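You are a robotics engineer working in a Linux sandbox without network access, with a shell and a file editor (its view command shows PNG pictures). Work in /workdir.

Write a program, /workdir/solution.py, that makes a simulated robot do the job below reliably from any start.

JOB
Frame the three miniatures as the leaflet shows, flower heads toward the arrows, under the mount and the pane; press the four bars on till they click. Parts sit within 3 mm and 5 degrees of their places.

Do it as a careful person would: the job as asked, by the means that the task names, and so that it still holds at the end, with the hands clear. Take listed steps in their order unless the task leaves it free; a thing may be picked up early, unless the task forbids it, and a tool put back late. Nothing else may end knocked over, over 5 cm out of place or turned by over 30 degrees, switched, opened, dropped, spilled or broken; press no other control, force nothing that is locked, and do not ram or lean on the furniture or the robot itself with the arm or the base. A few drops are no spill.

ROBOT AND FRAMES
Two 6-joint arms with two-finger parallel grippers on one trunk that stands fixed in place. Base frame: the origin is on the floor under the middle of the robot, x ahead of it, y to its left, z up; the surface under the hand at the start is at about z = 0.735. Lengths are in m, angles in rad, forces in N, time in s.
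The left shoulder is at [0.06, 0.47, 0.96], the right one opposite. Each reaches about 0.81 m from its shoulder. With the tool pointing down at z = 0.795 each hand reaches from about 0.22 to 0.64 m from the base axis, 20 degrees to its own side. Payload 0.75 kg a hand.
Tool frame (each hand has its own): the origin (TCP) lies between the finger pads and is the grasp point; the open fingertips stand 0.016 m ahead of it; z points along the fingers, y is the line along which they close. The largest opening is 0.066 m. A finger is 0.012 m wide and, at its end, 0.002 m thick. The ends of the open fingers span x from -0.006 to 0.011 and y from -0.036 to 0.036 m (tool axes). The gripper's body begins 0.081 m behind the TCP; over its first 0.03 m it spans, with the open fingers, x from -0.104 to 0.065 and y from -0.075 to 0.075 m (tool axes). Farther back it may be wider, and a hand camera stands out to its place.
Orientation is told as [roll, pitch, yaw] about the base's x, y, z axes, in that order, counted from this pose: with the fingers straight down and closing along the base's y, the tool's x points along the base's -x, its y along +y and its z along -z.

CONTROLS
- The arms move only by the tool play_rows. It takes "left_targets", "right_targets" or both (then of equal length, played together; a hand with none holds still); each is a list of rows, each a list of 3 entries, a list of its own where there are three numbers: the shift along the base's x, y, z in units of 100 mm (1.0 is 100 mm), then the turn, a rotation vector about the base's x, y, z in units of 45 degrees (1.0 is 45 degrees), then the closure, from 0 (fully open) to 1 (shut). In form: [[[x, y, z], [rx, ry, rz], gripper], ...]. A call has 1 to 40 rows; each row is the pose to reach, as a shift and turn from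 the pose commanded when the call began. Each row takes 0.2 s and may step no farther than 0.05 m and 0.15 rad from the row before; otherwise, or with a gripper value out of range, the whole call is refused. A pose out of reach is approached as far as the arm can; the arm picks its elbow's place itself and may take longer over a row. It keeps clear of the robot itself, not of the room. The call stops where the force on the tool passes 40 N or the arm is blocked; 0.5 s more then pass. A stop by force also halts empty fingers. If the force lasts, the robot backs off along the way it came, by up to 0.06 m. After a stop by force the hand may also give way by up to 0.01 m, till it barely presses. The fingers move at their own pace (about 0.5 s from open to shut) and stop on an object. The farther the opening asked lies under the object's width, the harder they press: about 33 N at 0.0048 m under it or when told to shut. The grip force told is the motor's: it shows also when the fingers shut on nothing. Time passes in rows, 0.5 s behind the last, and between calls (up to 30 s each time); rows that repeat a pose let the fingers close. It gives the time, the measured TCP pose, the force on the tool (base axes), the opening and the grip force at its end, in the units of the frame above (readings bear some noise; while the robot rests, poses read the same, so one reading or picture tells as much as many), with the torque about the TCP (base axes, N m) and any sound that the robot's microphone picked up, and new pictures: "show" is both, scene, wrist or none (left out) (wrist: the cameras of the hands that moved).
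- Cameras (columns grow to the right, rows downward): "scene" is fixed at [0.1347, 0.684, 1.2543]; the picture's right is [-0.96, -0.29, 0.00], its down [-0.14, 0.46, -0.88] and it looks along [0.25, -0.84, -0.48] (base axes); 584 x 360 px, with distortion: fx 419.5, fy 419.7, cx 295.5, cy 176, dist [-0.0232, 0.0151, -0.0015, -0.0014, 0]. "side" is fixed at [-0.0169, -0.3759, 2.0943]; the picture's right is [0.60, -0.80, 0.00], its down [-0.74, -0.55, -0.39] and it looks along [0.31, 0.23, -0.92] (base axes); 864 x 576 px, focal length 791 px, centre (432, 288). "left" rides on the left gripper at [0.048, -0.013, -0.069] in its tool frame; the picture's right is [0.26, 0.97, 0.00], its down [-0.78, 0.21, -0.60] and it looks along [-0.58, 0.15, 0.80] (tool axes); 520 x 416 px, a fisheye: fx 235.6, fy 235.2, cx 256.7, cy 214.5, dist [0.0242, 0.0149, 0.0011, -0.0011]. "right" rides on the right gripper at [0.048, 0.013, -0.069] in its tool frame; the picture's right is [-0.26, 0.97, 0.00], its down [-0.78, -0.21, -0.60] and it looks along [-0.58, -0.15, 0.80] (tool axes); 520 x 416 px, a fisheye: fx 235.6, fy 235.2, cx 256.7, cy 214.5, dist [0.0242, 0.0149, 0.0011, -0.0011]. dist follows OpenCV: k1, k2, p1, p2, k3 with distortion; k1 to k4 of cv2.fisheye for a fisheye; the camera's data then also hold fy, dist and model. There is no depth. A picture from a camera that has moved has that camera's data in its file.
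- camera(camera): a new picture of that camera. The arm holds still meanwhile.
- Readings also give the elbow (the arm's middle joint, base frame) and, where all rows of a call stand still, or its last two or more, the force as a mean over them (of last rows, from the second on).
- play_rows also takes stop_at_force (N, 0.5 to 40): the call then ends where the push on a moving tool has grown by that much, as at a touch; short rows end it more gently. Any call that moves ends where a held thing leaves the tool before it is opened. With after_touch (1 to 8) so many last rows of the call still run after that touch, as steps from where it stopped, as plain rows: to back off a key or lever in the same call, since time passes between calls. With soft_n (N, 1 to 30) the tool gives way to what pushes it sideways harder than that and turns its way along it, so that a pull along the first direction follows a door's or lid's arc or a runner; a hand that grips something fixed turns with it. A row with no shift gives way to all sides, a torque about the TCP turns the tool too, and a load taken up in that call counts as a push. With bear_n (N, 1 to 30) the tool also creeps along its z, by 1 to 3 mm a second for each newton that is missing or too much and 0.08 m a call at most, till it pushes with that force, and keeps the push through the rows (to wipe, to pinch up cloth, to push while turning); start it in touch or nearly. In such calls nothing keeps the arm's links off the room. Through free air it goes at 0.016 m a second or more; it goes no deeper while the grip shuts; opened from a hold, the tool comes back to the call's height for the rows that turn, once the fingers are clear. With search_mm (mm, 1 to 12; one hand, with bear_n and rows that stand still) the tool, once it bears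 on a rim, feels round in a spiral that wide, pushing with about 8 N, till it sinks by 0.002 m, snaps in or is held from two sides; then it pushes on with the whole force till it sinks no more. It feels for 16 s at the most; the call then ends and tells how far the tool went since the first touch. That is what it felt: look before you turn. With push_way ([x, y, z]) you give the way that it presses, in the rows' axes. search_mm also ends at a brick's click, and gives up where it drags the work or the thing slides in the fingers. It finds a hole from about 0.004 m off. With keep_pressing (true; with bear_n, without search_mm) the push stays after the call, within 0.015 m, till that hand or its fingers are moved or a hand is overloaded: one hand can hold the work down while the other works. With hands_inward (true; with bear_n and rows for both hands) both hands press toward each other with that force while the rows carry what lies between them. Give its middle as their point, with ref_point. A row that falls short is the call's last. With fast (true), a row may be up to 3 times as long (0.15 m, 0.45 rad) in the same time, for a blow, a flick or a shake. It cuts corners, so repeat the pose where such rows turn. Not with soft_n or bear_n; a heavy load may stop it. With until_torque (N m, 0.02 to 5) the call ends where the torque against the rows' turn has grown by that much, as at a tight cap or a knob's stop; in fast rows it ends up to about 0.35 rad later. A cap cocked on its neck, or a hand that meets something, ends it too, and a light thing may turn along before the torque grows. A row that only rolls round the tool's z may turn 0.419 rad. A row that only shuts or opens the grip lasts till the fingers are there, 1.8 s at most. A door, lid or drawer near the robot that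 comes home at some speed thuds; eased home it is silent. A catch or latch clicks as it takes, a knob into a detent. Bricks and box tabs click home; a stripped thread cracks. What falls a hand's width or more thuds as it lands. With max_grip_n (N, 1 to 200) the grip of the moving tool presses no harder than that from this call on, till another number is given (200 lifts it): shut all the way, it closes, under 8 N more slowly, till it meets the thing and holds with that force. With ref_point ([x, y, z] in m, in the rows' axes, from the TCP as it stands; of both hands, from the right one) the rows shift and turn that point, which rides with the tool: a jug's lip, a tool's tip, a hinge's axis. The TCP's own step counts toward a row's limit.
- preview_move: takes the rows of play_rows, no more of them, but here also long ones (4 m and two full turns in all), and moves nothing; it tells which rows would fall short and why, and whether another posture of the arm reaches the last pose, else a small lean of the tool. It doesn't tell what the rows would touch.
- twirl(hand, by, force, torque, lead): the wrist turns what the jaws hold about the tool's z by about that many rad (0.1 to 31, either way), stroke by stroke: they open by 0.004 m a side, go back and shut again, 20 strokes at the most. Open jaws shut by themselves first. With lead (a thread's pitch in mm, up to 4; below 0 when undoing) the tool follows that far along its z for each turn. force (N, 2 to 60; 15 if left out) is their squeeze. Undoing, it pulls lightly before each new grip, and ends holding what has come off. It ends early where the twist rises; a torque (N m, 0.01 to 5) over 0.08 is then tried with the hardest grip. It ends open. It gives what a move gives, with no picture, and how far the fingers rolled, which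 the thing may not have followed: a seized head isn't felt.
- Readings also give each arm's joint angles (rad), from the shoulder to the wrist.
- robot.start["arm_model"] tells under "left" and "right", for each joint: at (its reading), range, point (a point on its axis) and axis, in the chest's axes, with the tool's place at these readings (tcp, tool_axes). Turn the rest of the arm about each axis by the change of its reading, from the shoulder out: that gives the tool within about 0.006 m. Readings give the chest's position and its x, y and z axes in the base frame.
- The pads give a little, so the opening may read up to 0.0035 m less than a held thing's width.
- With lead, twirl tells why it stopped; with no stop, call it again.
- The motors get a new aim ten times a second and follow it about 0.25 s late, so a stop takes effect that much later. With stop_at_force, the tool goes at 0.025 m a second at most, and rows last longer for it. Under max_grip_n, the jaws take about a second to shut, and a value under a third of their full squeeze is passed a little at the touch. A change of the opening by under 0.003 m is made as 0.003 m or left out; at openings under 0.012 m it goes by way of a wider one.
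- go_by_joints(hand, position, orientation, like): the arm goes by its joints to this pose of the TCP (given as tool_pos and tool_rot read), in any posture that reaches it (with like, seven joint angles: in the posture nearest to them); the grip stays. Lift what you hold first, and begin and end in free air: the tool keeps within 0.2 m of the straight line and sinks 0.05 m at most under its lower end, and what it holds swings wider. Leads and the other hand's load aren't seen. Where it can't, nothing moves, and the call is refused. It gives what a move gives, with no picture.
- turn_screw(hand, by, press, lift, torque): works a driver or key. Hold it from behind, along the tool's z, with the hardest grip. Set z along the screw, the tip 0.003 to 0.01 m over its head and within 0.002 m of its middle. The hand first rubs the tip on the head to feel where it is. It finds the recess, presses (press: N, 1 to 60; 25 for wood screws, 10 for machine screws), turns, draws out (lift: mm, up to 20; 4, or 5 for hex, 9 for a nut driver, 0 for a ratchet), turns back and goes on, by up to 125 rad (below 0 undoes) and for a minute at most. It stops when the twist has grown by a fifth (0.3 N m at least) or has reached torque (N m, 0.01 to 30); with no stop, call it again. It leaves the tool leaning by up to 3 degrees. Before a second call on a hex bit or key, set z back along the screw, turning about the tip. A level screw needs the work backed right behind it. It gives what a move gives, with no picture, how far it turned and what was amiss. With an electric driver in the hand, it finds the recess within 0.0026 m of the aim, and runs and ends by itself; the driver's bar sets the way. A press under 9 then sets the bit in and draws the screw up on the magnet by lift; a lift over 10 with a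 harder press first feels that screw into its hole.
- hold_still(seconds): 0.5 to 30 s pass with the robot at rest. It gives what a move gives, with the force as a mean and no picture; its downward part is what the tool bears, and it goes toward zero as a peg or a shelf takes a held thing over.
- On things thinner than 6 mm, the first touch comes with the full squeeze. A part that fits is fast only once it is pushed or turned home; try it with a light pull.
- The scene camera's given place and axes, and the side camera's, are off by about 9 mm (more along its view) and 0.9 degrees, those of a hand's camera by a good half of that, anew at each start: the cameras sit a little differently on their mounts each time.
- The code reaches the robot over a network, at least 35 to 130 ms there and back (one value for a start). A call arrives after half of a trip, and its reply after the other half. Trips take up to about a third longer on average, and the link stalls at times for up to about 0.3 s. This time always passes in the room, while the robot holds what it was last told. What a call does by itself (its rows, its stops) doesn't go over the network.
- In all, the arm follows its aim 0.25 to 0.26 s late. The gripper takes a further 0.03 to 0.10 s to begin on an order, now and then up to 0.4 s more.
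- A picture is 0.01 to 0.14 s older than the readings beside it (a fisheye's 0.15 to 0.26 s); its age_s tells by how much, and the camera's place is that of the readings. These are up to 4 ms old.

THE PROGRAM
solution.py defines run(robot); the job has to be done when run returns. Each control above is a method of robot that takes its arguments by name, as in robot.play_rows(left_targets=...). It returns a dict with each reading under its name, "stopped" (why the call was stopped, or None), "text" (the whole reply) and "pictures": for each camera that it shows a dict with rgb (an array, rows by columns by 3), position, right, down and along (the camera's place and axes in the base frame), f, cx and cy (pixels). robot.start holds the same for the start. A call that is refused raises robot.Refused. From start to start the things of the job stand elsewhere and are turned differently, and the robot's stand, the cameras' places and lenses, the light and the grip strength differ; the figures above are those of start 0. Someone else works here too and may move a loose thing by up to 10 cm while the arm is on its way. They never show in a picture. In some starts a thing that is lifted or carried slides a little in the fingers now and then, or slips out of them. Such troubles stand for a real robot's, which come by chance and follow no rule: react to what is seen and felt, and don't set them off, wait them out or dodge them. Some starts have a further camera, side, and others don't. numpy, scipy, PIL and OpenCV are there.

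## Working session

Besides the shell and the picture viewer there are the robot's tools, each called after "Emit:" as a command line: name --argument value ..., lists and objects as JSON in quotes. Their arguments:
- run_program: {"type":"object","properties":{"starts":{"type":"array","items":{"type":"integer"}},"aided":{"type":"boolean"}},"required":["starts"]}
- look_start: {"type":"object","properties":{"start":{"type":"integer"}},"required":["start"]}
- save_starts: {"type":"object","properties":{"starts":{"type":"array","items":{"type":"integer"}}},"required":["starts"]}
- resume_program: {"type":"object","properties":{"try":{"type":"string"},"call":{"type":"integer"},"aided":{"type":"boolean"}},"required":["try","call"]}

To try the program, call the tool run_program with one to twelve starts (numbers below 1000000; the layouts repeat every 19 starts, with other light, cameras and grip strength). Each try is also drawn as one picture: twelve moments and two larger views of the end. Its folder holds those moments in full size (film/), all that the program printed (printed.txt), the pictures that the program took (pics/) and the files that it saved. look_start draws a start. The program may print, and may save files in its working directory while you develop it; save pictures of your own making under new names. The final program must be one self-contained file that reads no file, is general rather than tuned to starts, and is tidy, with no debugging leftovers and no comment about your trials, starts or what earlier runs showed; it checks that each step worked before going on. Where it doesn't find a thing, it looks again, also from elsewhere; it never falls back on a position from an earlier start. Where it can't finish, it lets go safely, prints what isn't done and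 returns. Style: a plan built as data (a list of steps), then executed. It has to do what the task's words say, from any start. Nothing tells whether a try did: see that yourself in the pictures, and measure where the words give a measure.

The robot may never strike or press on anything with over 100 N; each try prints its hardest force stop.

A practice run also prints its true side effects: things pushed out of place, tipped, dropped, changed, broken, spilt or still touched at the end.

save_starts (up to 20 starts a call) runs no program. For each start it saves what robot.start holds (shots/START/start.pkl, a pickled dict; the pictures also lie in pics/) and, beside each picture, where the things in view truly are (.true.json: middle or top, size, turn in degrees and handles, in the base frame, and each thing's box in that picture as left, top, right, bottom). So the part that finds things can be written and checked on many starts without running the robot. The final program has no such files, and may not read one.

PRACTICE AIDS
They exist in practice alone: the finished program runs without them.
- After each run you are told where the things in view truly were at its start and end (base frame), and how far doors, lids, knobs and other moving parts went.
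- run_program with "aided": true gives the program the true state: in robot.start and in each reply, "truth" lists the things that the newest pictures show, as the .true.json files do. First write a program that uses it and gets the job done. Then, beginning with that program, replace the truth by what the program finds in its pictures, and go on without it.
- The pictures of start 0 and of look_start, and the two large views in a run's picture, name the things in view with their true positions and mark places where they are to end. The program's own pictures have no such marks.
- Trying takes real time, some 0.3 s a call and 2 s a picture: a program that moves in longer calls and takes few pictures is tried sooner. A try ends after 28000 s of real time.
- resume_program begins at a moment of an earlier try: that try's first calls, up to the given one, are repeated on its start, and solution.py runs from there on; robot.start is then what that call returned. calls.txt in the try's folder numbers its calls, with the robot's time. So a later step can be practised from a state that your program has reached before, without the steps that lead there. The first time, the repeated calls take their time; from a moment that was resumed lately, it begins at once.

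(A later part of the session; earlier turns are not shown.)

```bash
cd /workdir; ls src w | head -100; wc -l src/*.py; grep -n "class Leaflet" -A 90 src/f_things.py
```

```text
src:
a_geom.py
b_shapes.py
c_track.py
d_arm.py
e_scene.py
f_things.py
g_move.py
h_plan.py
i_skills.py
j_job.py

w:
a.png
a0.png
an1.py
an2.py
b.png
ba.py
ba1.py
base0.py
c1.py
c2.py
c3.py
cam.py
cm.py
d0.py
dbg.py
dev.py
drop.py
e40.py
e41.py
e42.py
ed.py
eyes.pkl
f1.py
f2.py
f3.py
f4.py
f5.py
f6.py
f7.py
f8.py
final_027.py
final_033.py
final_039.py
final_042.py
final_046.py
final_049.py
fr1.py
fr2.py
fr3.py
fr4.py
fr5.py
fr6.py
fr7.py
frD.pkl
frS.pkl
g1.py
g2.py
g3.py
g4.py
g5.py
g6.py
g7.py
g8.py
g9.py
h1.py
h2.py
h3.py
h4.py
h5.py
hb.pkl
hb0.py
hb1.py
k1.py
k10.py
k11.py
k2.py
k3.py
k4.py
k5.py
k6.py
k7.py
k8.py
k9.py
kin.pkl
kin.py
lf.py
lg.sh
lk.py
lp.py
m1.pkl
m1.png
m1.py
m2.png
m2.py
m3.py
mk.sh
mont.py
   120 src/a_geom.py
   301 src/b_shapes.py
   304 src/c_track.py
   145 src/d_arm.py
   276 src/e_scene.py
   288 src/f_things.py
    84 src/g_move.py
   268 src/h_plan.py
   321 src/i_skills.py
   325 src/j_job.py
  2432 total
26:class Leaflet(Thing):
27-    drawing = drawing_shape()
28-
29-    def by_drawing(self, view, at):
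30-        """Its pose in a close picture, from the drawing, which is sought along the sheet. None unless all of it fits."""
31-        starts = [at @ pose(u * X_AXIS) for u in np.arange(-120, 121, 8) * MM]
32-        fit = max((view.fit(self.drawing, start, spread(4, 0.5)) for start in starts), key=lambda fit: fit.merit)
33-        index, likeness = view.likenesses(self.drawing, fit.pose, ())
34-        return fit.pose if fit.share > 0.85 and (likeness > 0.5).sum() > 0.75 * len(self.drawing.points) else None
35-
36-    def hues(self, view, at):
37-        """For each window of the drawing from above, how much it shows of each flower's hue."""
38-        inks = [view.ink(at @ pose(window), 5 * MM)[1].mean(0) for window in DRAWN_WINDOWS]
39-        return np.array(inks) @ np.array(list(FLOWER_HUES.values())).T
40-
41-    def recognised(self, view, fit, sides):
42-        index, likeness = view.likenesses(self.shape, fit.pose, ())
43-        drawn = self.shape.outline @ DARK > 0
44-        found = (likeness[drawn[index]] > 0.7).sum() / drawn.sum()
45-        return fit.pose if fit.error < 0.36 and sides[2] > 0.5 and found > 0.7 else None
46-
47-
48-@dataclass(eq=False)
49-class Part(Thing):
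50-    """A thing that goes into the frame.
51-
52-    `seats` are its places there, `rims` the heights above them of what it has to slip past, and `proud` is how
53-    far above them it is let go. It is `seated` once it was seen there, where a picture tells its height to within
54-    `vague`, and `fast` once it is in for good: from then on it counts as a piece of the frame, to which it adds
55-    the shape `inlaid`. `patience` counts down the attempts to take it up where it lies. While it lies `astray`,
56-    it is best taken by its middle.
57-    """
58-    inlaid: Shape = None
59-    seats: tuple = ()
60-    rims: tuple = ()
61-    proud: float = 0.0
62-    vague: float = 3.3 * MM
63-    fast: bool = False
64-    astray: bool = False
65-    patience: int = PATIENCE
66-    stands = ()
67-    rolls = (0,)
68-
69-    def holds(self):
70-        """Where the jaws may close on it."""
71-        raise NotImplementedError
72-
73-    def confirmed(self, view, fit):
74-        return self.framed or max(view.ends(self.shape, fit.pose, X_AXIS)[1]) < 1
75-
76-    def misfit(self, target):
77-        """How far its lower corners lie from a target's: the most sideways, the least and the most in height."""
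78-        offsets = carry(inv(target) @ self.now(), self.shape.corners) - self.shape.corners
79-        return np.abs(offsets[:, :2]).max(), offsets[:, 2].min(), offsets[:, 2].max()
80-
81-    def held_too_deep(self):
82-        """Whether the fingertips reach so far below it that they would come down first."""
83-        return carry(inv(self.pose), FINGERTIPS)[2] < min(0, *(tips for *_, tips in self.holds())) - 2.5 * MM
84-
85-    def corners_held(self):
86-        return carry(self.pose, self.shape.corners)
87-
88-    def rolled(self, grips, roll):
89-        """Grips turned about the part's length, with the lower fingertip about as high as before."""
90-        return pose(Z_AXIS * abs(np.sin(roll)) * (self.opening / 2 - 4 * MM), turn(X_AXIS * roll)) @ grips
91-
92-    @property
93-    def width(self):
94-        return 2 * self.shape.size[1]
95-
96-    @property
97-    def opening(self):
98-        return opening_for(self.width)
99-
100-
101-class Miniature(Part):
102-    stands = MINIATURE_STANDS
103-
104-    def holds(self):
105-        deep = [((offset / 8) ** 2, yaw, offset * MM, 1.2 * MM)
106-                for yaw in (0, np.pi / 2) for offset in (-6, -3, 0, 3, 6)]
107-        return deep + [(20, yaw, 0, 3.5 * MM) for yaw in (0, np.pi / 2)]
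108-
109-    def recognised(self, view, fit, sides):
110-        """It is a white square with a flower's head of the right hue, size and place, which also tells its top.
111-
112-        One that was lost may lie on another, where some of its sides don't show.
113-        """
114-        points, ink = view.ink(fit.pose @ pose(self.shape.size * Z_AXIS), 18 * MM)
115-        heads = {colour: np.maximum(ink @ hue - 0.6 * norm(ink, axis=1), 0) for colour, hue in FLOWER_HUES.items()}
116-        colour = max(heads, key=lambda colour: heads[colour].sum())
```

```bash
cd /workdir; cat src/j_job.py
```

```text
# ---------------------------------------------------------------- the job

TABLE_SPOTS = [(0.3, -0.03), (0.51, -0.08), (0.52, -0.28), (0.55, -0.47), (0.3, -0.42), (0.3, -0.22),
               (0.3, 0.1), (0.48, 0.2), (0.48, 0.38), (0.3, 0.35)]
SEARCH_AREA = np.array([(-0.17, -0.25), (0.3, 0.25)])
LEAFLET_AREA = np.array([(0, -0.2), (0.3, 0.2)])
WALL_PIECE = 33.6 * MM
PANE_SHARE = 0.185
WAYS_TO_LOOK = [(0.235, 0), (0.19, 35 * DEG), (0.19, -35 * DEG)]
SIDE_STEPS = np.array([(0, 0.08), (0.06, 0.03), (0.06, -0.04), (0, -0.08), (-0.02, 0)])


class Framer(Worker):
    """The steps of the job, each of which makes one attempt."""

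    def look_at(self, spot, distance, yaw, lean=None):
        """Looks at a spot of the table. Gives the hand and its picture, or nothing if no hand gets there."""
        axes = leaning_down(yaw, -np.interp(spot[0], (0.3, 0.65), (0, 33 * DEG)) if lean is None else lean)
        tool = pose((max(spot[0], 0.28), spot[1], TABLE) - distance * axes[:, 2], axes)
        for hand in sorted(self.hands, key=lambda hand: (bool(hand.load()), abs(hand.chain.shoulder[1] - spot[1]))):
            room = distances(carry(tool, hand.bulk()), self.scene.besides(hand.load())).min()
            if room > 0.012 and strain(hand, hand.chain.wrist(tool)) < np.inf and hand.can_take(tool, FULL_OPENING):
                self.travel(hand, tool, FULL_OPENING)
                return hand, self.look(hand)[0]
        return None, None

    def searches(self, thing, spot):
        """What to look for, in which area, beside which things and on what.

        A part that was lost may have fallen over, and may lie on the frame or on other parts. Those of its own kind
        are masked lest they be taken for it, but for the miniatures, which their flowers tell apart.
        """
        kit, scene = self.kit, self.scene
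        if thing is kit.leaflet:
            spot = kit.frame.now()[:2, 3]
        area = spot + (LEAFLET_AREA if thing is kit.leaflet else SEARCH_AREA)
        yield thing, *area, scene.things
        if isinstance(thing, Part) and thing.lost_at is not None and scene.knows(kit.frame):
            alike = [part for part in kit.parts if type(part) is type(thing) is not Miniature
                     and (scene.knows(part) or part.fast)]
            sides = kit.frame_sides if isinstance(thing, Bar) else []
            frame_area = kit.frame.now()[:2, 3] + np.array([[-1], [1]]) * (0.125 + 0.7 * thing.shape.size[0])
            for upset in thing.upsets:
                yield upset, *area, [kit.frame, *alike]
            yield thing, *frame_area, alike, not thing.shape.glassy, kit.frame
            for upset in thing.upsets[:1]:
                yield upset, *frame_area, alike + sides, True, kit.frame
            for guise in () if thing.shape.glassy else (thing, *thing.upsets[:1]):
                yield guise, *area, [kit.frame, *alike], True

    def search(self, hand, view, thing, spot):
        """Searches a picture about a spot, last for a blank square, which a glint can mimic. Gives what it found."""
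        ways = sorted(self.searches(thing, spot), key=lambda way: isinstance(way[0], BlankMiniature))
        return next((way[0] for way in ways if self.scene.discover(hand, view, *way)), None)

    def trace_pane(self, spot):
        """Looks for the pane about a spot from several sides, as it hardly shows on the frame and glints hide it."""
        kit, frame, pane, sights = self.kit, self.kit.frame, self.kit.pane, []
        if hand := self.look_at(frame.now()[:2, 3], 0.2, 0)[0]:
            self.confirm(hand, frame)
        for step in SIDE_STEPS:
            hand, view = self.look_at(spot + step, 0.19, 0)
            if hand:
                sights.append((view, inv(frame.now()) @ hand.camera()))
        beneath = self.scene.besides(pane, kit.trunk, kit.leaflet, kit.room_wall)
        at, share = likeliest_rest(pane, [(view, frame.now() @ eye) for view, eye in sights], spot, beneath)
        if share > PANE_SHARE and self.over_frame(at):
            self.scene.put(pane, inv(frame.now()) @ at, spread([1.5, 1, 0.7], [1.5, 0.5, 0.7]), frame)
        elif share > PANE_SHARE:
            self.scene.put(pane, at, pane.lying(3, 2))

    def recover_pane(self):
        """Finds a lost pane. If it may have fallen into its seat, where it doesn't show, it will be felt for there."""
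        frame, pane = self.kit.frame, self.kit.pane
        self.trace_pane(pane.lost_at[:2, 3])
        aloft = (inv(frame.now()) @ pane.lost_at)[2, 3] > 24 * MM
        if not self.scene.knows(pane) and aloft and self.over_frame(pane.lost_at, 0.05):
            self.scene.put(pane, pane.seats[0], spread([3, 3, 1], 1), frame)
        if self.scene.knows(pane):
            pane.seated = pane.framed and norm(pane.pose[:2, 3]) < 6 * MM and abs(pane.pose[1, 0]) < 2.5 * DEG

    def over_frame(self, at, margin=0):
        frame = self.kit.frame
        return (abs(inv(frame.now()) @ at)[:2, 3] < frame.shape.size[:2] + margin).all()

    def find(self, things, also=()):
        """Looks for things, first where they were lost and then all over the table, and for some more on the way."""
        located = self.scene.located
        stops = [(thing.lost_at[:2, 3], way, ()) for thing in things if thing.lost_at is not None and not located(thing)
                 for way in np.roll(WAYS_TO_LOOK, 1 - thing.losses, 0)]
        stops += [(spot, way, () if way[1] else also) for way in WAYS_TO_LOOK for spot in TABLE_SPOTS]
        for spot, way, extra in stops:
            missing = [thing for thing in (*extra, *things) if not located(thing)]
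            if not missing:
                return
            hand, view = self.look_at(spot, *way)
            for thing in missing if hand else ():
                found = self.search(hand, view, thing, spot)
                if found and thing.lost_at is None:
                    self.scene.spanned = np.vstack([self.scene.spanned, carry(thing.now(), thing.shape.hull)])
                elif found is thing and not thing.back_in_place():
                    thing.lost_at = None
        if not located(*things):
            raise Trouble("not found: " + ", ".join(thing.name for thing in things if not located(thing)))

    def find_parts(self):
        """Finds the loose parts and, the first time, the boards; the one on which the pictures lie has stands."""
        kit = self.kit
        if kit.pane.lost_at is not None and not self.scene.knows(kit.pane):
            self.recover_pane()
        self.find(kit.loose_parts(), kit.boards)
        if kit.pictures_spot is None:
            kit.pictures_spot = np.median([part.now()[:3, 3] for part in (*kit.miniatures, kit.mount, kit.pane)], 0)
            with suppress(Trouble):
                self.find(kit.boards)
        for board in kit.boards:
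            if self.scene.knows(board) and norm(board.now()[:3, 3] - kit.pictures_spot) < 0.15:
                board.shape = board_shape(stands=True)

    def stuck(self):
        """The parts beside the frame that could not be taken up where they lie."""
        return [part for part in self.kit.parts + self.kit.upsets if part.patience <= 0 and self.scene.knows(part)
                and part.holder not in self.hands and not self.over_frame(part.now())]

    def fallen(self):
        return [upset for upset in self.kit.upsets if self.scene.knows(upset)]

    def read_leaflet(self):
        """Gives each miniature the seat in which the leaflet's drawing from above shows its flower.

        The leaflet stands at the back of the table, so the hands keep out of the room behind it from now on.
        """
        leaflet, wall, hues = self.kit.leaflet, self.kit.room_wall, []
        for distance, yaw in ((0.165, 0), (0.18, 20 * DEG), (0.18, -20 * DEG)):
            foot = carry(leaflet.now(), DRAWN_WINDOWS[1] * X_AXIS)
            hand, view = self.look_at(foot[:2], distance, yaw, -40 * DEG)
            at = hand and inv(hand.camera()) @ leaflet.now()
            if hand and view.shows(view.project(carry(at, DRAWN_WINDOWS))).all():
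                hues.append(leaflet.hues(view, at))
                scores = {order: np.mean(hues, 0)[order, range(3)].sum() for order in itertools.permutations(range(3))}
                second, best = sorted(scores, key=scores.get)[-2:]
                if scores[best] > scores[second] + 0.03:
                    for miniature, window in zip(self.kit.miniatures, best):
                        miniature.seats = (flat((window - 1) * 60 * MM, 0, 13.8 * MM),)
                    self.scene.put(wall, leaflet.now() @ inv(leaflet.rest) @ wall.rest, spread(0.01, 0.01))
                    return
        self.lose(leaflet, "could not be read")

    def overreach(self, reach):
        """How far the frame lies beyond where the nearer arm, stretched so far, gets to its middle."""
        x, y, _ = self.kit.frame.now()[:3, 3]
        ahead, across, _ = min((np.abs((x, y, 0) - hand.chain.shoulder) for hand in self.hands), key=norm)
        return ahead - np.sqrt(reach ** 2 - (across - 0.085) ** 2)

    def frame_is_near(self):
        return self.overreach(0.58) < 0 or any(bar.seated for bar in self.kit.bars)

    def pull_frame(self):
        """Takes the frame by its near wall, between two notches, and draws it as far as is needed and there is room."""
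        frame = self.kit.frame
        for part in filter(None, (hand.load() for hand in self.hands)):
            self.put_down(part)
        others = [thing for thing in self.scene.besides(frame, self.kit.table) if thing.holder is not frame]
        outline = carry(frame.now(), frame.shape.points * (1, 1, 0.2))
        pulls = np.linspace(self.overreach(0.555), self.overreach(0.575), 6)
        pull = next((pull for pull in pulls if distances(outline - pull * X_AXIS, others).min() > 6 * MM), pulls[-1])
        grips, awkward = leaning_grips([(0, np.pi / 2, -39 * MM, 16 * MM)])
        grips, away = np.vstack([pose(u * X_AXIS) @ grips for u in (-0.03, 0.03)]), pose(-pull * X_AXIS)
        tools = np.array([frame.now() @ grips, away @ frame.now() @ grips])
        hand, column = easiest(self.hands, tools, opening_for(WALL_PIECE), self.scene.things, np.tile(awkward, 2))
        self.grasp(hand, frame, grips[column], WALL_PIECE)
        start = hand.now()
        with suppress(Trouble):
            self.steer(hand, raised(away @ start, MM), free=False)
        self.jaws(hand, opening_for(WALL_PIECE))
        drawn = hand.now() @ inv(start) @ frame.pose
        self.scene.put(frame, flat(*drawn[:2, 3], frame.pose[2, 3], yaw_of(drawn)), frame.lying(3, 3))
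        self.lift_off(hand)

    def next_leg(self, part):
        taken = [bar.pose[:3, 3] for bar in self.kit.bars if bar.seated]
        goals = [(self.kit.frame, seat) for seat in part.seats
                 if all(norm(seat[:3, 3] - spot) > 0.02 for spot in taken)]
        cost, leg = route(self.scene, part, goals)
        if cost > 2 * LEG_COST:
            cost, leg = route(self.scene, part, goals, resting_places(self.scene, self.kit, part))
        if leg is None and part.holder not in self.hands:
            self.lose(part, "cannot be got at where it seemed to lie")
        if leg is None:
            raise Trouble(f"there is no way to bring the {part.name} to its place")
        return leg

    def bring(self, part):
        """Carries a part to its seat, or to a resting place on the way there."""
        if part.holder not in self.hands or not self.scene.knows(part):
            part.patience -= 1
            leg = self.next_leg(part)
            self.pick(leg.hand, part, leg.grip)
        leg = self.next_leg(part)
        self.clicks_counted, framed = self.clicks(), leg.support is self.kit.frame
        try:
            hopeless = (framed and part.held_too_deep()) or (not self.lay(part, leg) and framed)
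        except Trouble:
            if part in self.scene.things or max(part.misfit(leg.target())) > 12 * MM:
                raise
            hopeless = False
        if hopeless:
            self.put_down(part)
            raise Trouble(f"the {part.name} does not go in from this grip")
        self.release(part, leg)
        if part.seated and isinstance(part, Miniature):
            self.build_in(part)

    def build_in(self, part):
        """Counts a part as a piece of the frame from now on."""
        frame = self.kit.frame
        seat = min(part.seats, key=lambda seat: part.misfit(frame.now() @ seat)[0])
        part.pose = seat if isinstance(part, Bar) else flat(*part.pose[:2, 3], seat[2, 3], yaw_of(part.pose))
        part.seated = part.fast = True
        self.scene.forget(part)
        if part.inlaid:
            frame.shape = frame.shape.topped(part.inlaid, part.pose)

    def feel_pane(self):
        """Feels whether the pane lies lower than the frame's rim, and rubs it in while it doesn't.

        The rim is felt on both sides, since a pane that lies askew may cover it on one.
        """
        frame, mount, pane = self.kit.frame, self.kit.mount, self.kit.pane
        *rims, middle = np.array([(30, -40, 25), (-30, 40, 25), (0, 0, 24)]) * MM
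        hand, axes = toucher(self.scene, carry(frame.now(), [*rims, middle]))
        levels = [self.touch(hand, axes, frame, rim) for rim in rims]
        level = min(np.mean(levels), min(levels) + 0.5 * MM)
        for enough, size in np.array([(1, 3), (0.7, 5), (0.5, 8), (0.4, 0)]) * MM:
            depth = level - self.touch(hand, axes, frame, middle)
            if depth > enough or not size:
                break
            self.rub_about(hand, size)
            self.scene.loosen(mount, spread([1, 1, 0], [0, 0, 0.5]))
            self.lift_off(hand)
        self.lift_off(hand)
        if depth > 3.2 * MM:
            self.lose(pane, "is not in the frame")
        if depth <= enough:
            pane.pose, pane.seated = flat(*pane.pose[:2, 3], rims[0][2], yaw_of(pane.pose)), False
            self.trace_pane(frame.now()[:2, 3])
            raise Trouble("the pane lies on the rim")
        self.build_in(mount)
        self.build_in(pane)

    def press(self, bar):
        """Presses a bar on until it clicks. If it doesn't, its ends are rubbed onto their pins, or it is laid anew."""
        top, end = bar.shape.size * Z_AXIS, max(bar.shape.size[0] - 27 * MM, 0) * X_AXIS
        for loose_ends in ((), (top - end, top + end)):
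            for point in loose_ends:
                hand, axes = toucher(self.scene, carry(bar.now(), [point]))
                self.touch(hand, axes, bar, point)
                self.rub_about(hand, 2 * MM)
                self.lift_off(hand)
            hand, axes = toucher(self.scene, carry(bar.now(), [top]))
            self.touch(hand, axes, bar, top)
            if self.clicks() > self.clicks_counted or self.bear_down(hand):
                self.build_in(bar)
                return self.lift_off(hand)
            hand.shunned.append(hand.now())
            self.scene.loosen(bar, spread(1, 1))
            self.lift_off(hand)
        bar.seated = False

    def withdraw(self):
        """Puts down what is still held and takes both hands clear."""
        for hand in sorted(self.hands, key=lambda hand: hand.load() is None):
            for last_try in (False, False, True, True):
                with suppress(Trouble, hand.robot.Refused):
                    if hand.load() and last_try:
                        self.let_go(hand)
                    elif hand.load():
                        self.put_down(hand.load())
                    self.park(hand)
                    break


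@dataclass
class Step:
    name: str
    attempt: Callable
    done: Callable
    tries: int


def make_plan(framer):
    kit = framer.kit

    def laying(part):
        return Step(f"lay the {part.name} in", partial(framer.bring, part), lambda: part.seated, 18)

    def pressing(bar):
        return Step(f"press the {bar.name} on", partial(framer.press, bar), lambda: bar.fast, 6)

    return [
        Step("find the frame", partial(framer.find, [kit.frame]), lambda: framer.scene.knows(kit.frame), 3),
        Step("find the leaflet", partial(framer.find, [kit.leaflet]), lambda: framer.scene.knows(kit.leaflet), 3),
        Step("read the leaflet", framer.read_leaflet, lambda: all(part.seats for part in kit.miniatures), 3),
        Step("find the parts", framer.find_parts, lambda: framer.scene.located(*kit.loose_parts()), 3),
        Step("free what cannot be taken up", lambda: framer.rake(framer.stuck()[0]), lambda: not framer.stuck(), 5),
        Step("turn over what has fallen", lambda: framer.turn_over(framer.fallen()[0]),
             lambda: not framer.fallen(), 10),
        Step("bring the frame within reach", framer.pull_frame, framer.frame_is_near, 4),
        *map(laying, (*kit.miniatures, kit.mount, kit.pane)),
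        Step("feel that the pane lies flat", framer.feel_pane, lambda: kit.pane.fast, 5),
        *(step for bar in kit.bars for step in (laying(bar), pressing(bar))),
    ]


def run(robot):
    framer = Framer(robot)
    plan = make_plan(framer)
    while (step := next((step for step in plan if not step.done()), None)) and step.tries:
        try:
            step.attempt()
        except (Trouble, robot.Refused) as trouble:
            print(f"{step.name}: {trouble}")
        step.tries -= not step.done()
    framer.withdraw()
    print("Not done: " + "; ".join(step.name for step in plan if not step.done()) if step else "Done.")
```

```bash
cd /workdir; cat src/e_scene.py; sed -n 1,25p src/f_things.py; grep -n "DRAWN\|def leaflet_shape\|def drawing_shape" -A 3 src/b_shapes.py
```

```text
# ---------------------------------------------------------------- what is known about the scene

TABLE = 0.735
TRUNK = trunk_shape()


@dataclass(eq=False)
class Thing:
    """A thing and its pose: in the base frame, or in the frame of the hand or thing that holds it.

    `rest` is its pose when it lies over the base's origin, `slack` how far its height and tilts may differ
    from that, and `turns` the yaws to look for, with a `sketch` in place of its shape if it has one. To be known
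    in a picture, the share `whole` of its edges has to be in sight, and the share `sure` of these has to be
    found. To be followed, `enough` have to be.
    """
    name: str
    shape: Shape
    rest: np.ndarray = None
    slack: tuple = (0.3, 0.1, 0.1)
    turns: tuple = (-180, 0)
    whole: float = 0.8
    sure: float = 0.6
    enough: float = 0.55
    least: float = 3.0
    sketch: Shape = None
    pose: np.ndarray = None
    holder: object = None
    slot: slice = None
    lost_at: np.ndarray = None
    losses: int = 0
    seated: bool = False
    upsets = ()

    def now(self):
        return self.holder.now() @ self.pose if self.holder else self.pose

    def error_rates(self):
        return np.eye(6)

    @property
    def framed(self):
        return isinstance(self.holder, Thing) and not self.holder.shape.plain

    @property
    def invisible(self):
        return not len(self.shape.points) or (self.shape.glassy and self.framed)

    @property
    def sought(self):
        """The shape that is looked for in pictures."""
        return self.shape

    def back_in_place(self):
        """Whether it lies where it was missed."""
        return self.lost_at is not None and norm(gap(self.lost_at, self.now())[:3]) < 8 * MM

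    def lying(self, shift_mm, yaw_deg):
        """The covariance of the pose of the thing, lying about a place and a yaw."""
        height, roll, pitch = self.slack
        return spread([shift_mm, shift_mm, height], [roll, pitch, yaw_deg], inv(pose(axes=self.rest[:3, :3])))

    def recognised(self, view, fit, sides):
        """The thing's pose in the camera if it is what its shape was fitted to, otherwise None."""
        past = [view.ends(self.shape, fit.pose, axis)[1] for axis in (X_AXIS, Y_AXIS)]
        needed = 0.45 if self.lost_at is not None and fit.share > 0.85 else 0.72
        alike = (sides[:4] > 0.55).sum() >= 3 if self.shape.plain or self.shape.glassy else sides[4] > needed
        return fit.pose if alike and np.max(past) < 1 else None

    def confirmed(self, view, fit):
        """Whether the fit to a close picture bears out that the thing lies where it is thought to."""
        return fit.crosswise > 0.5


class Scene:
    """A Kalman filter over the things' poses and over the errors of the arms' readings."""

    def __init__(self):
        self.doubt = np.zeros((0, 0))
        self.things, self.hands = [], []
        self.spanned = np.zeros((0, 3))

    def enrol(self, doubt):
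        self.doubt = block_diag(self.doubt, doubt)
        return slice(len(self.doubt) - len(doubt), len(self.doubt))

    def put(self, thing, at, doubt, holder=None):
        """Sets a thing's pose anew, whatever was known of it before."""
        if thing not in self.things:
            self.things.append(thing)
        thing.pose, thing.holder, thing.slot = at, holder, thing.slot or self.enrol(doubt)
        self.doubt[thing.slot] = self.doubt[:, thing.slot] = 0
        self.loosen(thing, doubt)

    def forget(self, thing):
        self.things = self.besides(thing)

    def loosen(self, thing, doubt):
        self.doubt[thing.slot, thing.slot] += doubt

    def sight(self, hand, thing):
        """A thing's pose in a hand's camera, and the rates of that pose with the filter's values."""
        rates = np.zeros((6, len(self.doubt)))
        at = thing.now()
        for body, sign in ((thing, 1), (hand, -1)):
            while body:
                rates[:, body.slot] += sign * adjoint(inv(at) @ body.now()) @ body.error_rates()
                body = body.holder
        return inv(hand.camera()) @ at, rates

    def knows(self, *things):
        return all(thing in self.things and (not isinstance(thing.holder, Thing) or self.knows(thing.holder))
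                   for thing in things)

    def located(self, *things):
        """Whether it is known where the things are, be it upright or fallen over."""
        return all(any(map(self.knows, (thing, *thing.upsets))) for thing in things)

    def inside(self, points):
        """How far points lie inside the area that the things span, which is all that is known of the table."""
        return np.minimum(points - self.spanned.min(0), self.spanned.max(0) - points)[..., :2].min(-1)

    def besides(self, *things):
        return [other for other in self.things if other not in things]

    def hiders(self, hand, thing):
        into = inv(hand.camera())
        return [(other.shape, into @ other.now()) for other in self.besides(thing)
                if not other.shape.glassy and other.shape.plain <= thing.shape.glassy]

    def match(self, hand, view, thing, extra=0, start=None):
        """Fits a thing to a picture. Gives the fit, and a function that takes it into the filter."""
        expected, rates = self.sight(hand, thing)
        doubt = rates @ self.doubt @ rates.T + spread(0.15, 0.1) + extra
        fit = view.fit(thing.sought, expected, doubt, self.hiders(hand, thing), thing.least, start)

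        def accept():
            self.loosen(thing, extra)
            gain = self.doubt @ rates.T @ inv(doubt)
            self.doubt -= gain @ (doubt - inv(inv(doubt) + fit.information)) @ gain.T
            self.doubt = (self.doubt + self.doubt.T) / 2
            self.correct(gain @ six_of(inv(expected) @ fit.pose))
        return fit, accept

    def correct(self, change):
        for thing in self.things:
            thing.pose = thing.pose @ motion(change[thing.slot])
        for hand in self.hands:
            hand.errors += change[hand.slot]
            self.doubt[hand.slot, hand.slot][:6, :6] += np.eye(6) * (0.04 * norm(change[hand.slot][:6])) ** 2

    def track(self, hand, view, thing, leeway=None):
        """Takes a picture of a thing into the filter, with some leeway if that fits better. Gives the fit, if any.

        The pictures of a held thing are all alike, so they count only where they show a change: for a short
        thing at both of its ends, since one of them alone is easily mistaken.
        """
        fit, accept = self.match(hand, view, thing)
        if leeway is not None:
            wide, accept_wide = self.match(hand, view, thing, leeway)
            if wide.merit > 1.13 * fit.merit + 1:
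                fit, accept = wide, accept_wide
        if fit.found < 10 or fit.share < thing.enough:
            return None
        if thing.holder is not hand:
            accept()
        elif (fit.found > 28 and fit.offset(self.sight(hand, thing)[0]) > 0.35
              and (fit.crosswise > 0.7 or thing.shape.size[0] > 0.05)):
            doubt = self.doubt[thing.slot, thing.slot].copy()
            accept()
            self.put(thing, thing.pose, doubt, hand)
        return fit

    def discover(self, hand, view, thing, low, high, masked, askew=False, frame=None):
        """Searches a picture for a thing on a part of the table, or on the frame. Tells whether it was found.

        A thing that lies askew may be higher than usual, and lean on something.
        """
        lean = spread([0, 0, 8], [*np.minimum(15, 0.8 / thing.shape.size[1::-1]), 0]) * askew
        camera, free, fits, thing.holder = hand.camera(), copy.copy(view), [], frame
        rest, into = (flat(0, 0, TABLE + 23 * MM), inv(frame.now())) if frame else (thing.rest, np.eye(4))
        for other in masked:
            apart = thing not in (other, other.holder)
            if apart and len(other.shape.points) and other.shape.plain <= thing.shape.plain:
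                hull = carry(inv(camera) @ other.now(), other.shape.hull)
                free.clear = free.clear & ~view.lens.covered(hull, 4 * other.shape.plain)
        yaws = np.arange(*np.array(thing.turns) * DEG, min(8 * DEG, 4.5 * MM / thing.shape.size[0]))
        for at in free.scan(thing.sketch or thing.sought, camera, rest, yaws, low, high):
            self.put(thing, into @ at, thing.lying(6, 4) + lean, frame)
            fit = self.match(hand, view, thing)[0]
            whole = free.shows(view.project(carry(fit.pose, thing.sought.points))).mean()
            tilt = np.arccos((camera @ fit.pose)[2, 2].clip(-1, 1)) - np.arccos(rest[2, 2])
            if whole > thing.whole and fit.share > thing.sure and (askew or abs(tilt) < 22 * DEG):
                fits.append((fit, view.sides(thing.sought, fit.pose, self.hiders(hand, thing))))
        for fit, sides in sorted(fits, key=lambda pair: -pair[0].merit):
            at = thing.recognised(view, fit, sides)
            if at is not None:
                seen = camera @ at
                self.put(thing, into @ flat(*seen[:2, 3], 0, yaw_of(seen)) @ rest, thing.lying(100, 30) + lean, frame)
                self.match(hand, view, thing, start=at)[1]()
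                return True
        self.forget(thing)
        return False


class Hand:
    """An arm with its camera, and where its tool truly is.

    The errors of its readings are six joint offsets, a shift of the shoulder, and a small rest
    at the tool that changes as the arm moves.
    """
    REST = spread(0.6, 0.25)
    holder = None

    def __init__(self, robot, scene, side):
        self.robot, self.scene, self.side = robot, scene, side
        self.arm = Arm(robot, side)
        self.chain = self.arm.chain
        self.lens = Lens(robot.start["pictures"][side], self.arm.read)
        self.calibrated = self.lens.calibrate(robot.start["pictures"][side]["rgb"], self.arm.opening)
        self.errors = np.zeros(15)
        self.slot = scene.enrol(block_diag(np.diag((np.r_[20, 8, 8, 30, 35, 55, 3, 3, 3] * 1e-3) ** 2), self.REST))
        self.last_look, self.camera_gap, self.shunned = self.arm.read, np.zeros(3), []
        scene.hands.append(self)

    def now(self):
        tool = self.chain.forward(self.arm.angles + self.errors[:6])[0]
        return pose(self.errors[6:9]) @ tool @ motion(self.errors[9:])

    def camera(self):
        return self.now() @ self.lens.mount

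    def error_rates(self):
        tool, rates = self.chain.forward(self.arm.angles + self.errors[:6])
        return np.hstack([np.kron(np.eye(2), tool[:3, :3].T) @ np.hstack([rates, np.eye(6, 3)]), np.eye(6)])

    def angles_for(self, goal, near=None):
        near = self.arm.angles if near is None else near
        goal = pose(-self.errors[6:9]) @ goal @ inv(motion(self.errors[9:]))
        return self.chain.inverse(goal, near + self.errors[:6]) - self.errors[:6]

    def can_take(self, goal, opening):
        """Whether the tool can stand at this pose, with the joints clear of their stops and the hand of the trunk."""
        angles = self.angles_for(goal, self.chain.posture(goal))
        tool = pose(self.errors[6:9]) @ self.chain.forward(angles + self.errors[:6])[0]
        gripper = carry(self.chain.forward(angles)[0], np.vstack(gripper_points(opening)))
        return (norm(gap(tool, goal)[:3]) < 5 * MM and self.chain.room(angles) > 0.02 and angles[4] > 0.25
                and TRUNK.distance(gripper).min() > 6 * MM)

    def load(self):
        return next((thing for thing in self.scene.things if thing.holder is self), None)

    def bulk(self):
        """Points on the gripper and on what it holds, in the tool's frame."""
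        load = self.load()
        return np.vstack([*gripper_points(FULL_OPENING), *([carry(load.pose, load.shape.hull)] if load else [])])

    def picture(self):
        """Takes a picture: anew, and with new readings, if the arm seems to have crept since it was last read."""
        for _ in range(3):
            reply, last_gap = self.robot.camera(camera=self.side), self.camera_gap
            picture = reply["pictures"][self.side]
            self.arm.snaps += "snap" in reply["text"]
            self.camera_gap = gap(self.arm.read @ self.lens.nominal, camera_pose(picture))[:3]
            if norm(self.camera_gap - last_gap) < 0.5 * MM:
                break
            self.arm.take(self.robot.hold_still(seconds=0.5))
        return self.view_of(picture)

    def view_of(self, picture):
        step = gap(self.last_look, self.arm.read)
        kept = np.exp(-0.01 - norm(step[:3]) / 0.3 - norm(step[3:]) / 1.5)
        self.errors[9:] *= kept
        fade(self.scene.doubt, slice(self.slot.stop - 6, self.slot.stop), kept, self.REST)
        self.last_look = self.arm.read
        self.calibrated = self.calibrated or self.lens.calibrate(picture["rgb"], self.arm.opening)
        return View(self.lens, picture["rgb"], self.arm.opening)
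# ---------------------------------------------------------------- the things of the job

LEANS = np.arange(-20, 36, 5) * DEG
HALF_TURN = flat(0, 0, 0, np.pi)
PATIENCE, PATIENCE_AFTER_FALL = 8, 3


def opening_for(width):
    return min(width + 12 * MM, FULL_OPENING)


def leaning_grips(holds):
    """The tool's poses in a thing's frame, and how awkward each is.

    Each hold has an awkwardness, a yaw, an offset along the jaws and a height for the fingertips.
    """
    grips, costs = [], []
    for (cost, yaw, offset, tips), flip, lean in itertools.product(holds, (0, np.pi), LEANS):
        axes = leaning_down(yaw + flip, lean)
        place = carry(flat(0, 0, 0, yaw), [offset, 0, tips + 5 * MM * abs(np.sin(lean))])
        grips.append(pose(place - axes @ FINGERTIPS, axes))
        costs.append(cost + (lean / (20 * DEG if lean > 0 else 10 * DEG)) ** 2)
    return np.array(grips), np.array(costs)


187:DRAWN_FRAME = (105.7, 196.8, 46.9, 86.0)
188:DRAWN_WINDOWS = np.array([(u, 66.5, 0) for u in (127, 151.2, 175.5)]) * MM
189-
190-
191:def leaflet_shape(u=210.0, v=305.0):
192-    """The leaflet's sheet with its drawing from above: u runs to the right and v up from the middle of its foot."""
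193-    shape = Shape()
194-    shape.box(-u, u, 0, v, -60, 0)
--
196:    shape.rim(*DRAWN_FRAME, 0, DARK)
197-    return shape.done()
198-
199-
200:def drawing_shape(half=7.4):
201-    """The leaflet's drawing from above with its three windows, in its place on the sheet."""
202-    shape = Shape()
203:    shape.rim(*DRAWN_FRAME, 0, DARK)
204:    for u, v, _ in DRAWN_WINDOWS / MM:
205-        shape.rim(u - half, u + half, v - half, v + half, 0, BRIGHT, step=2)
206-    return shape.done()
207-
```

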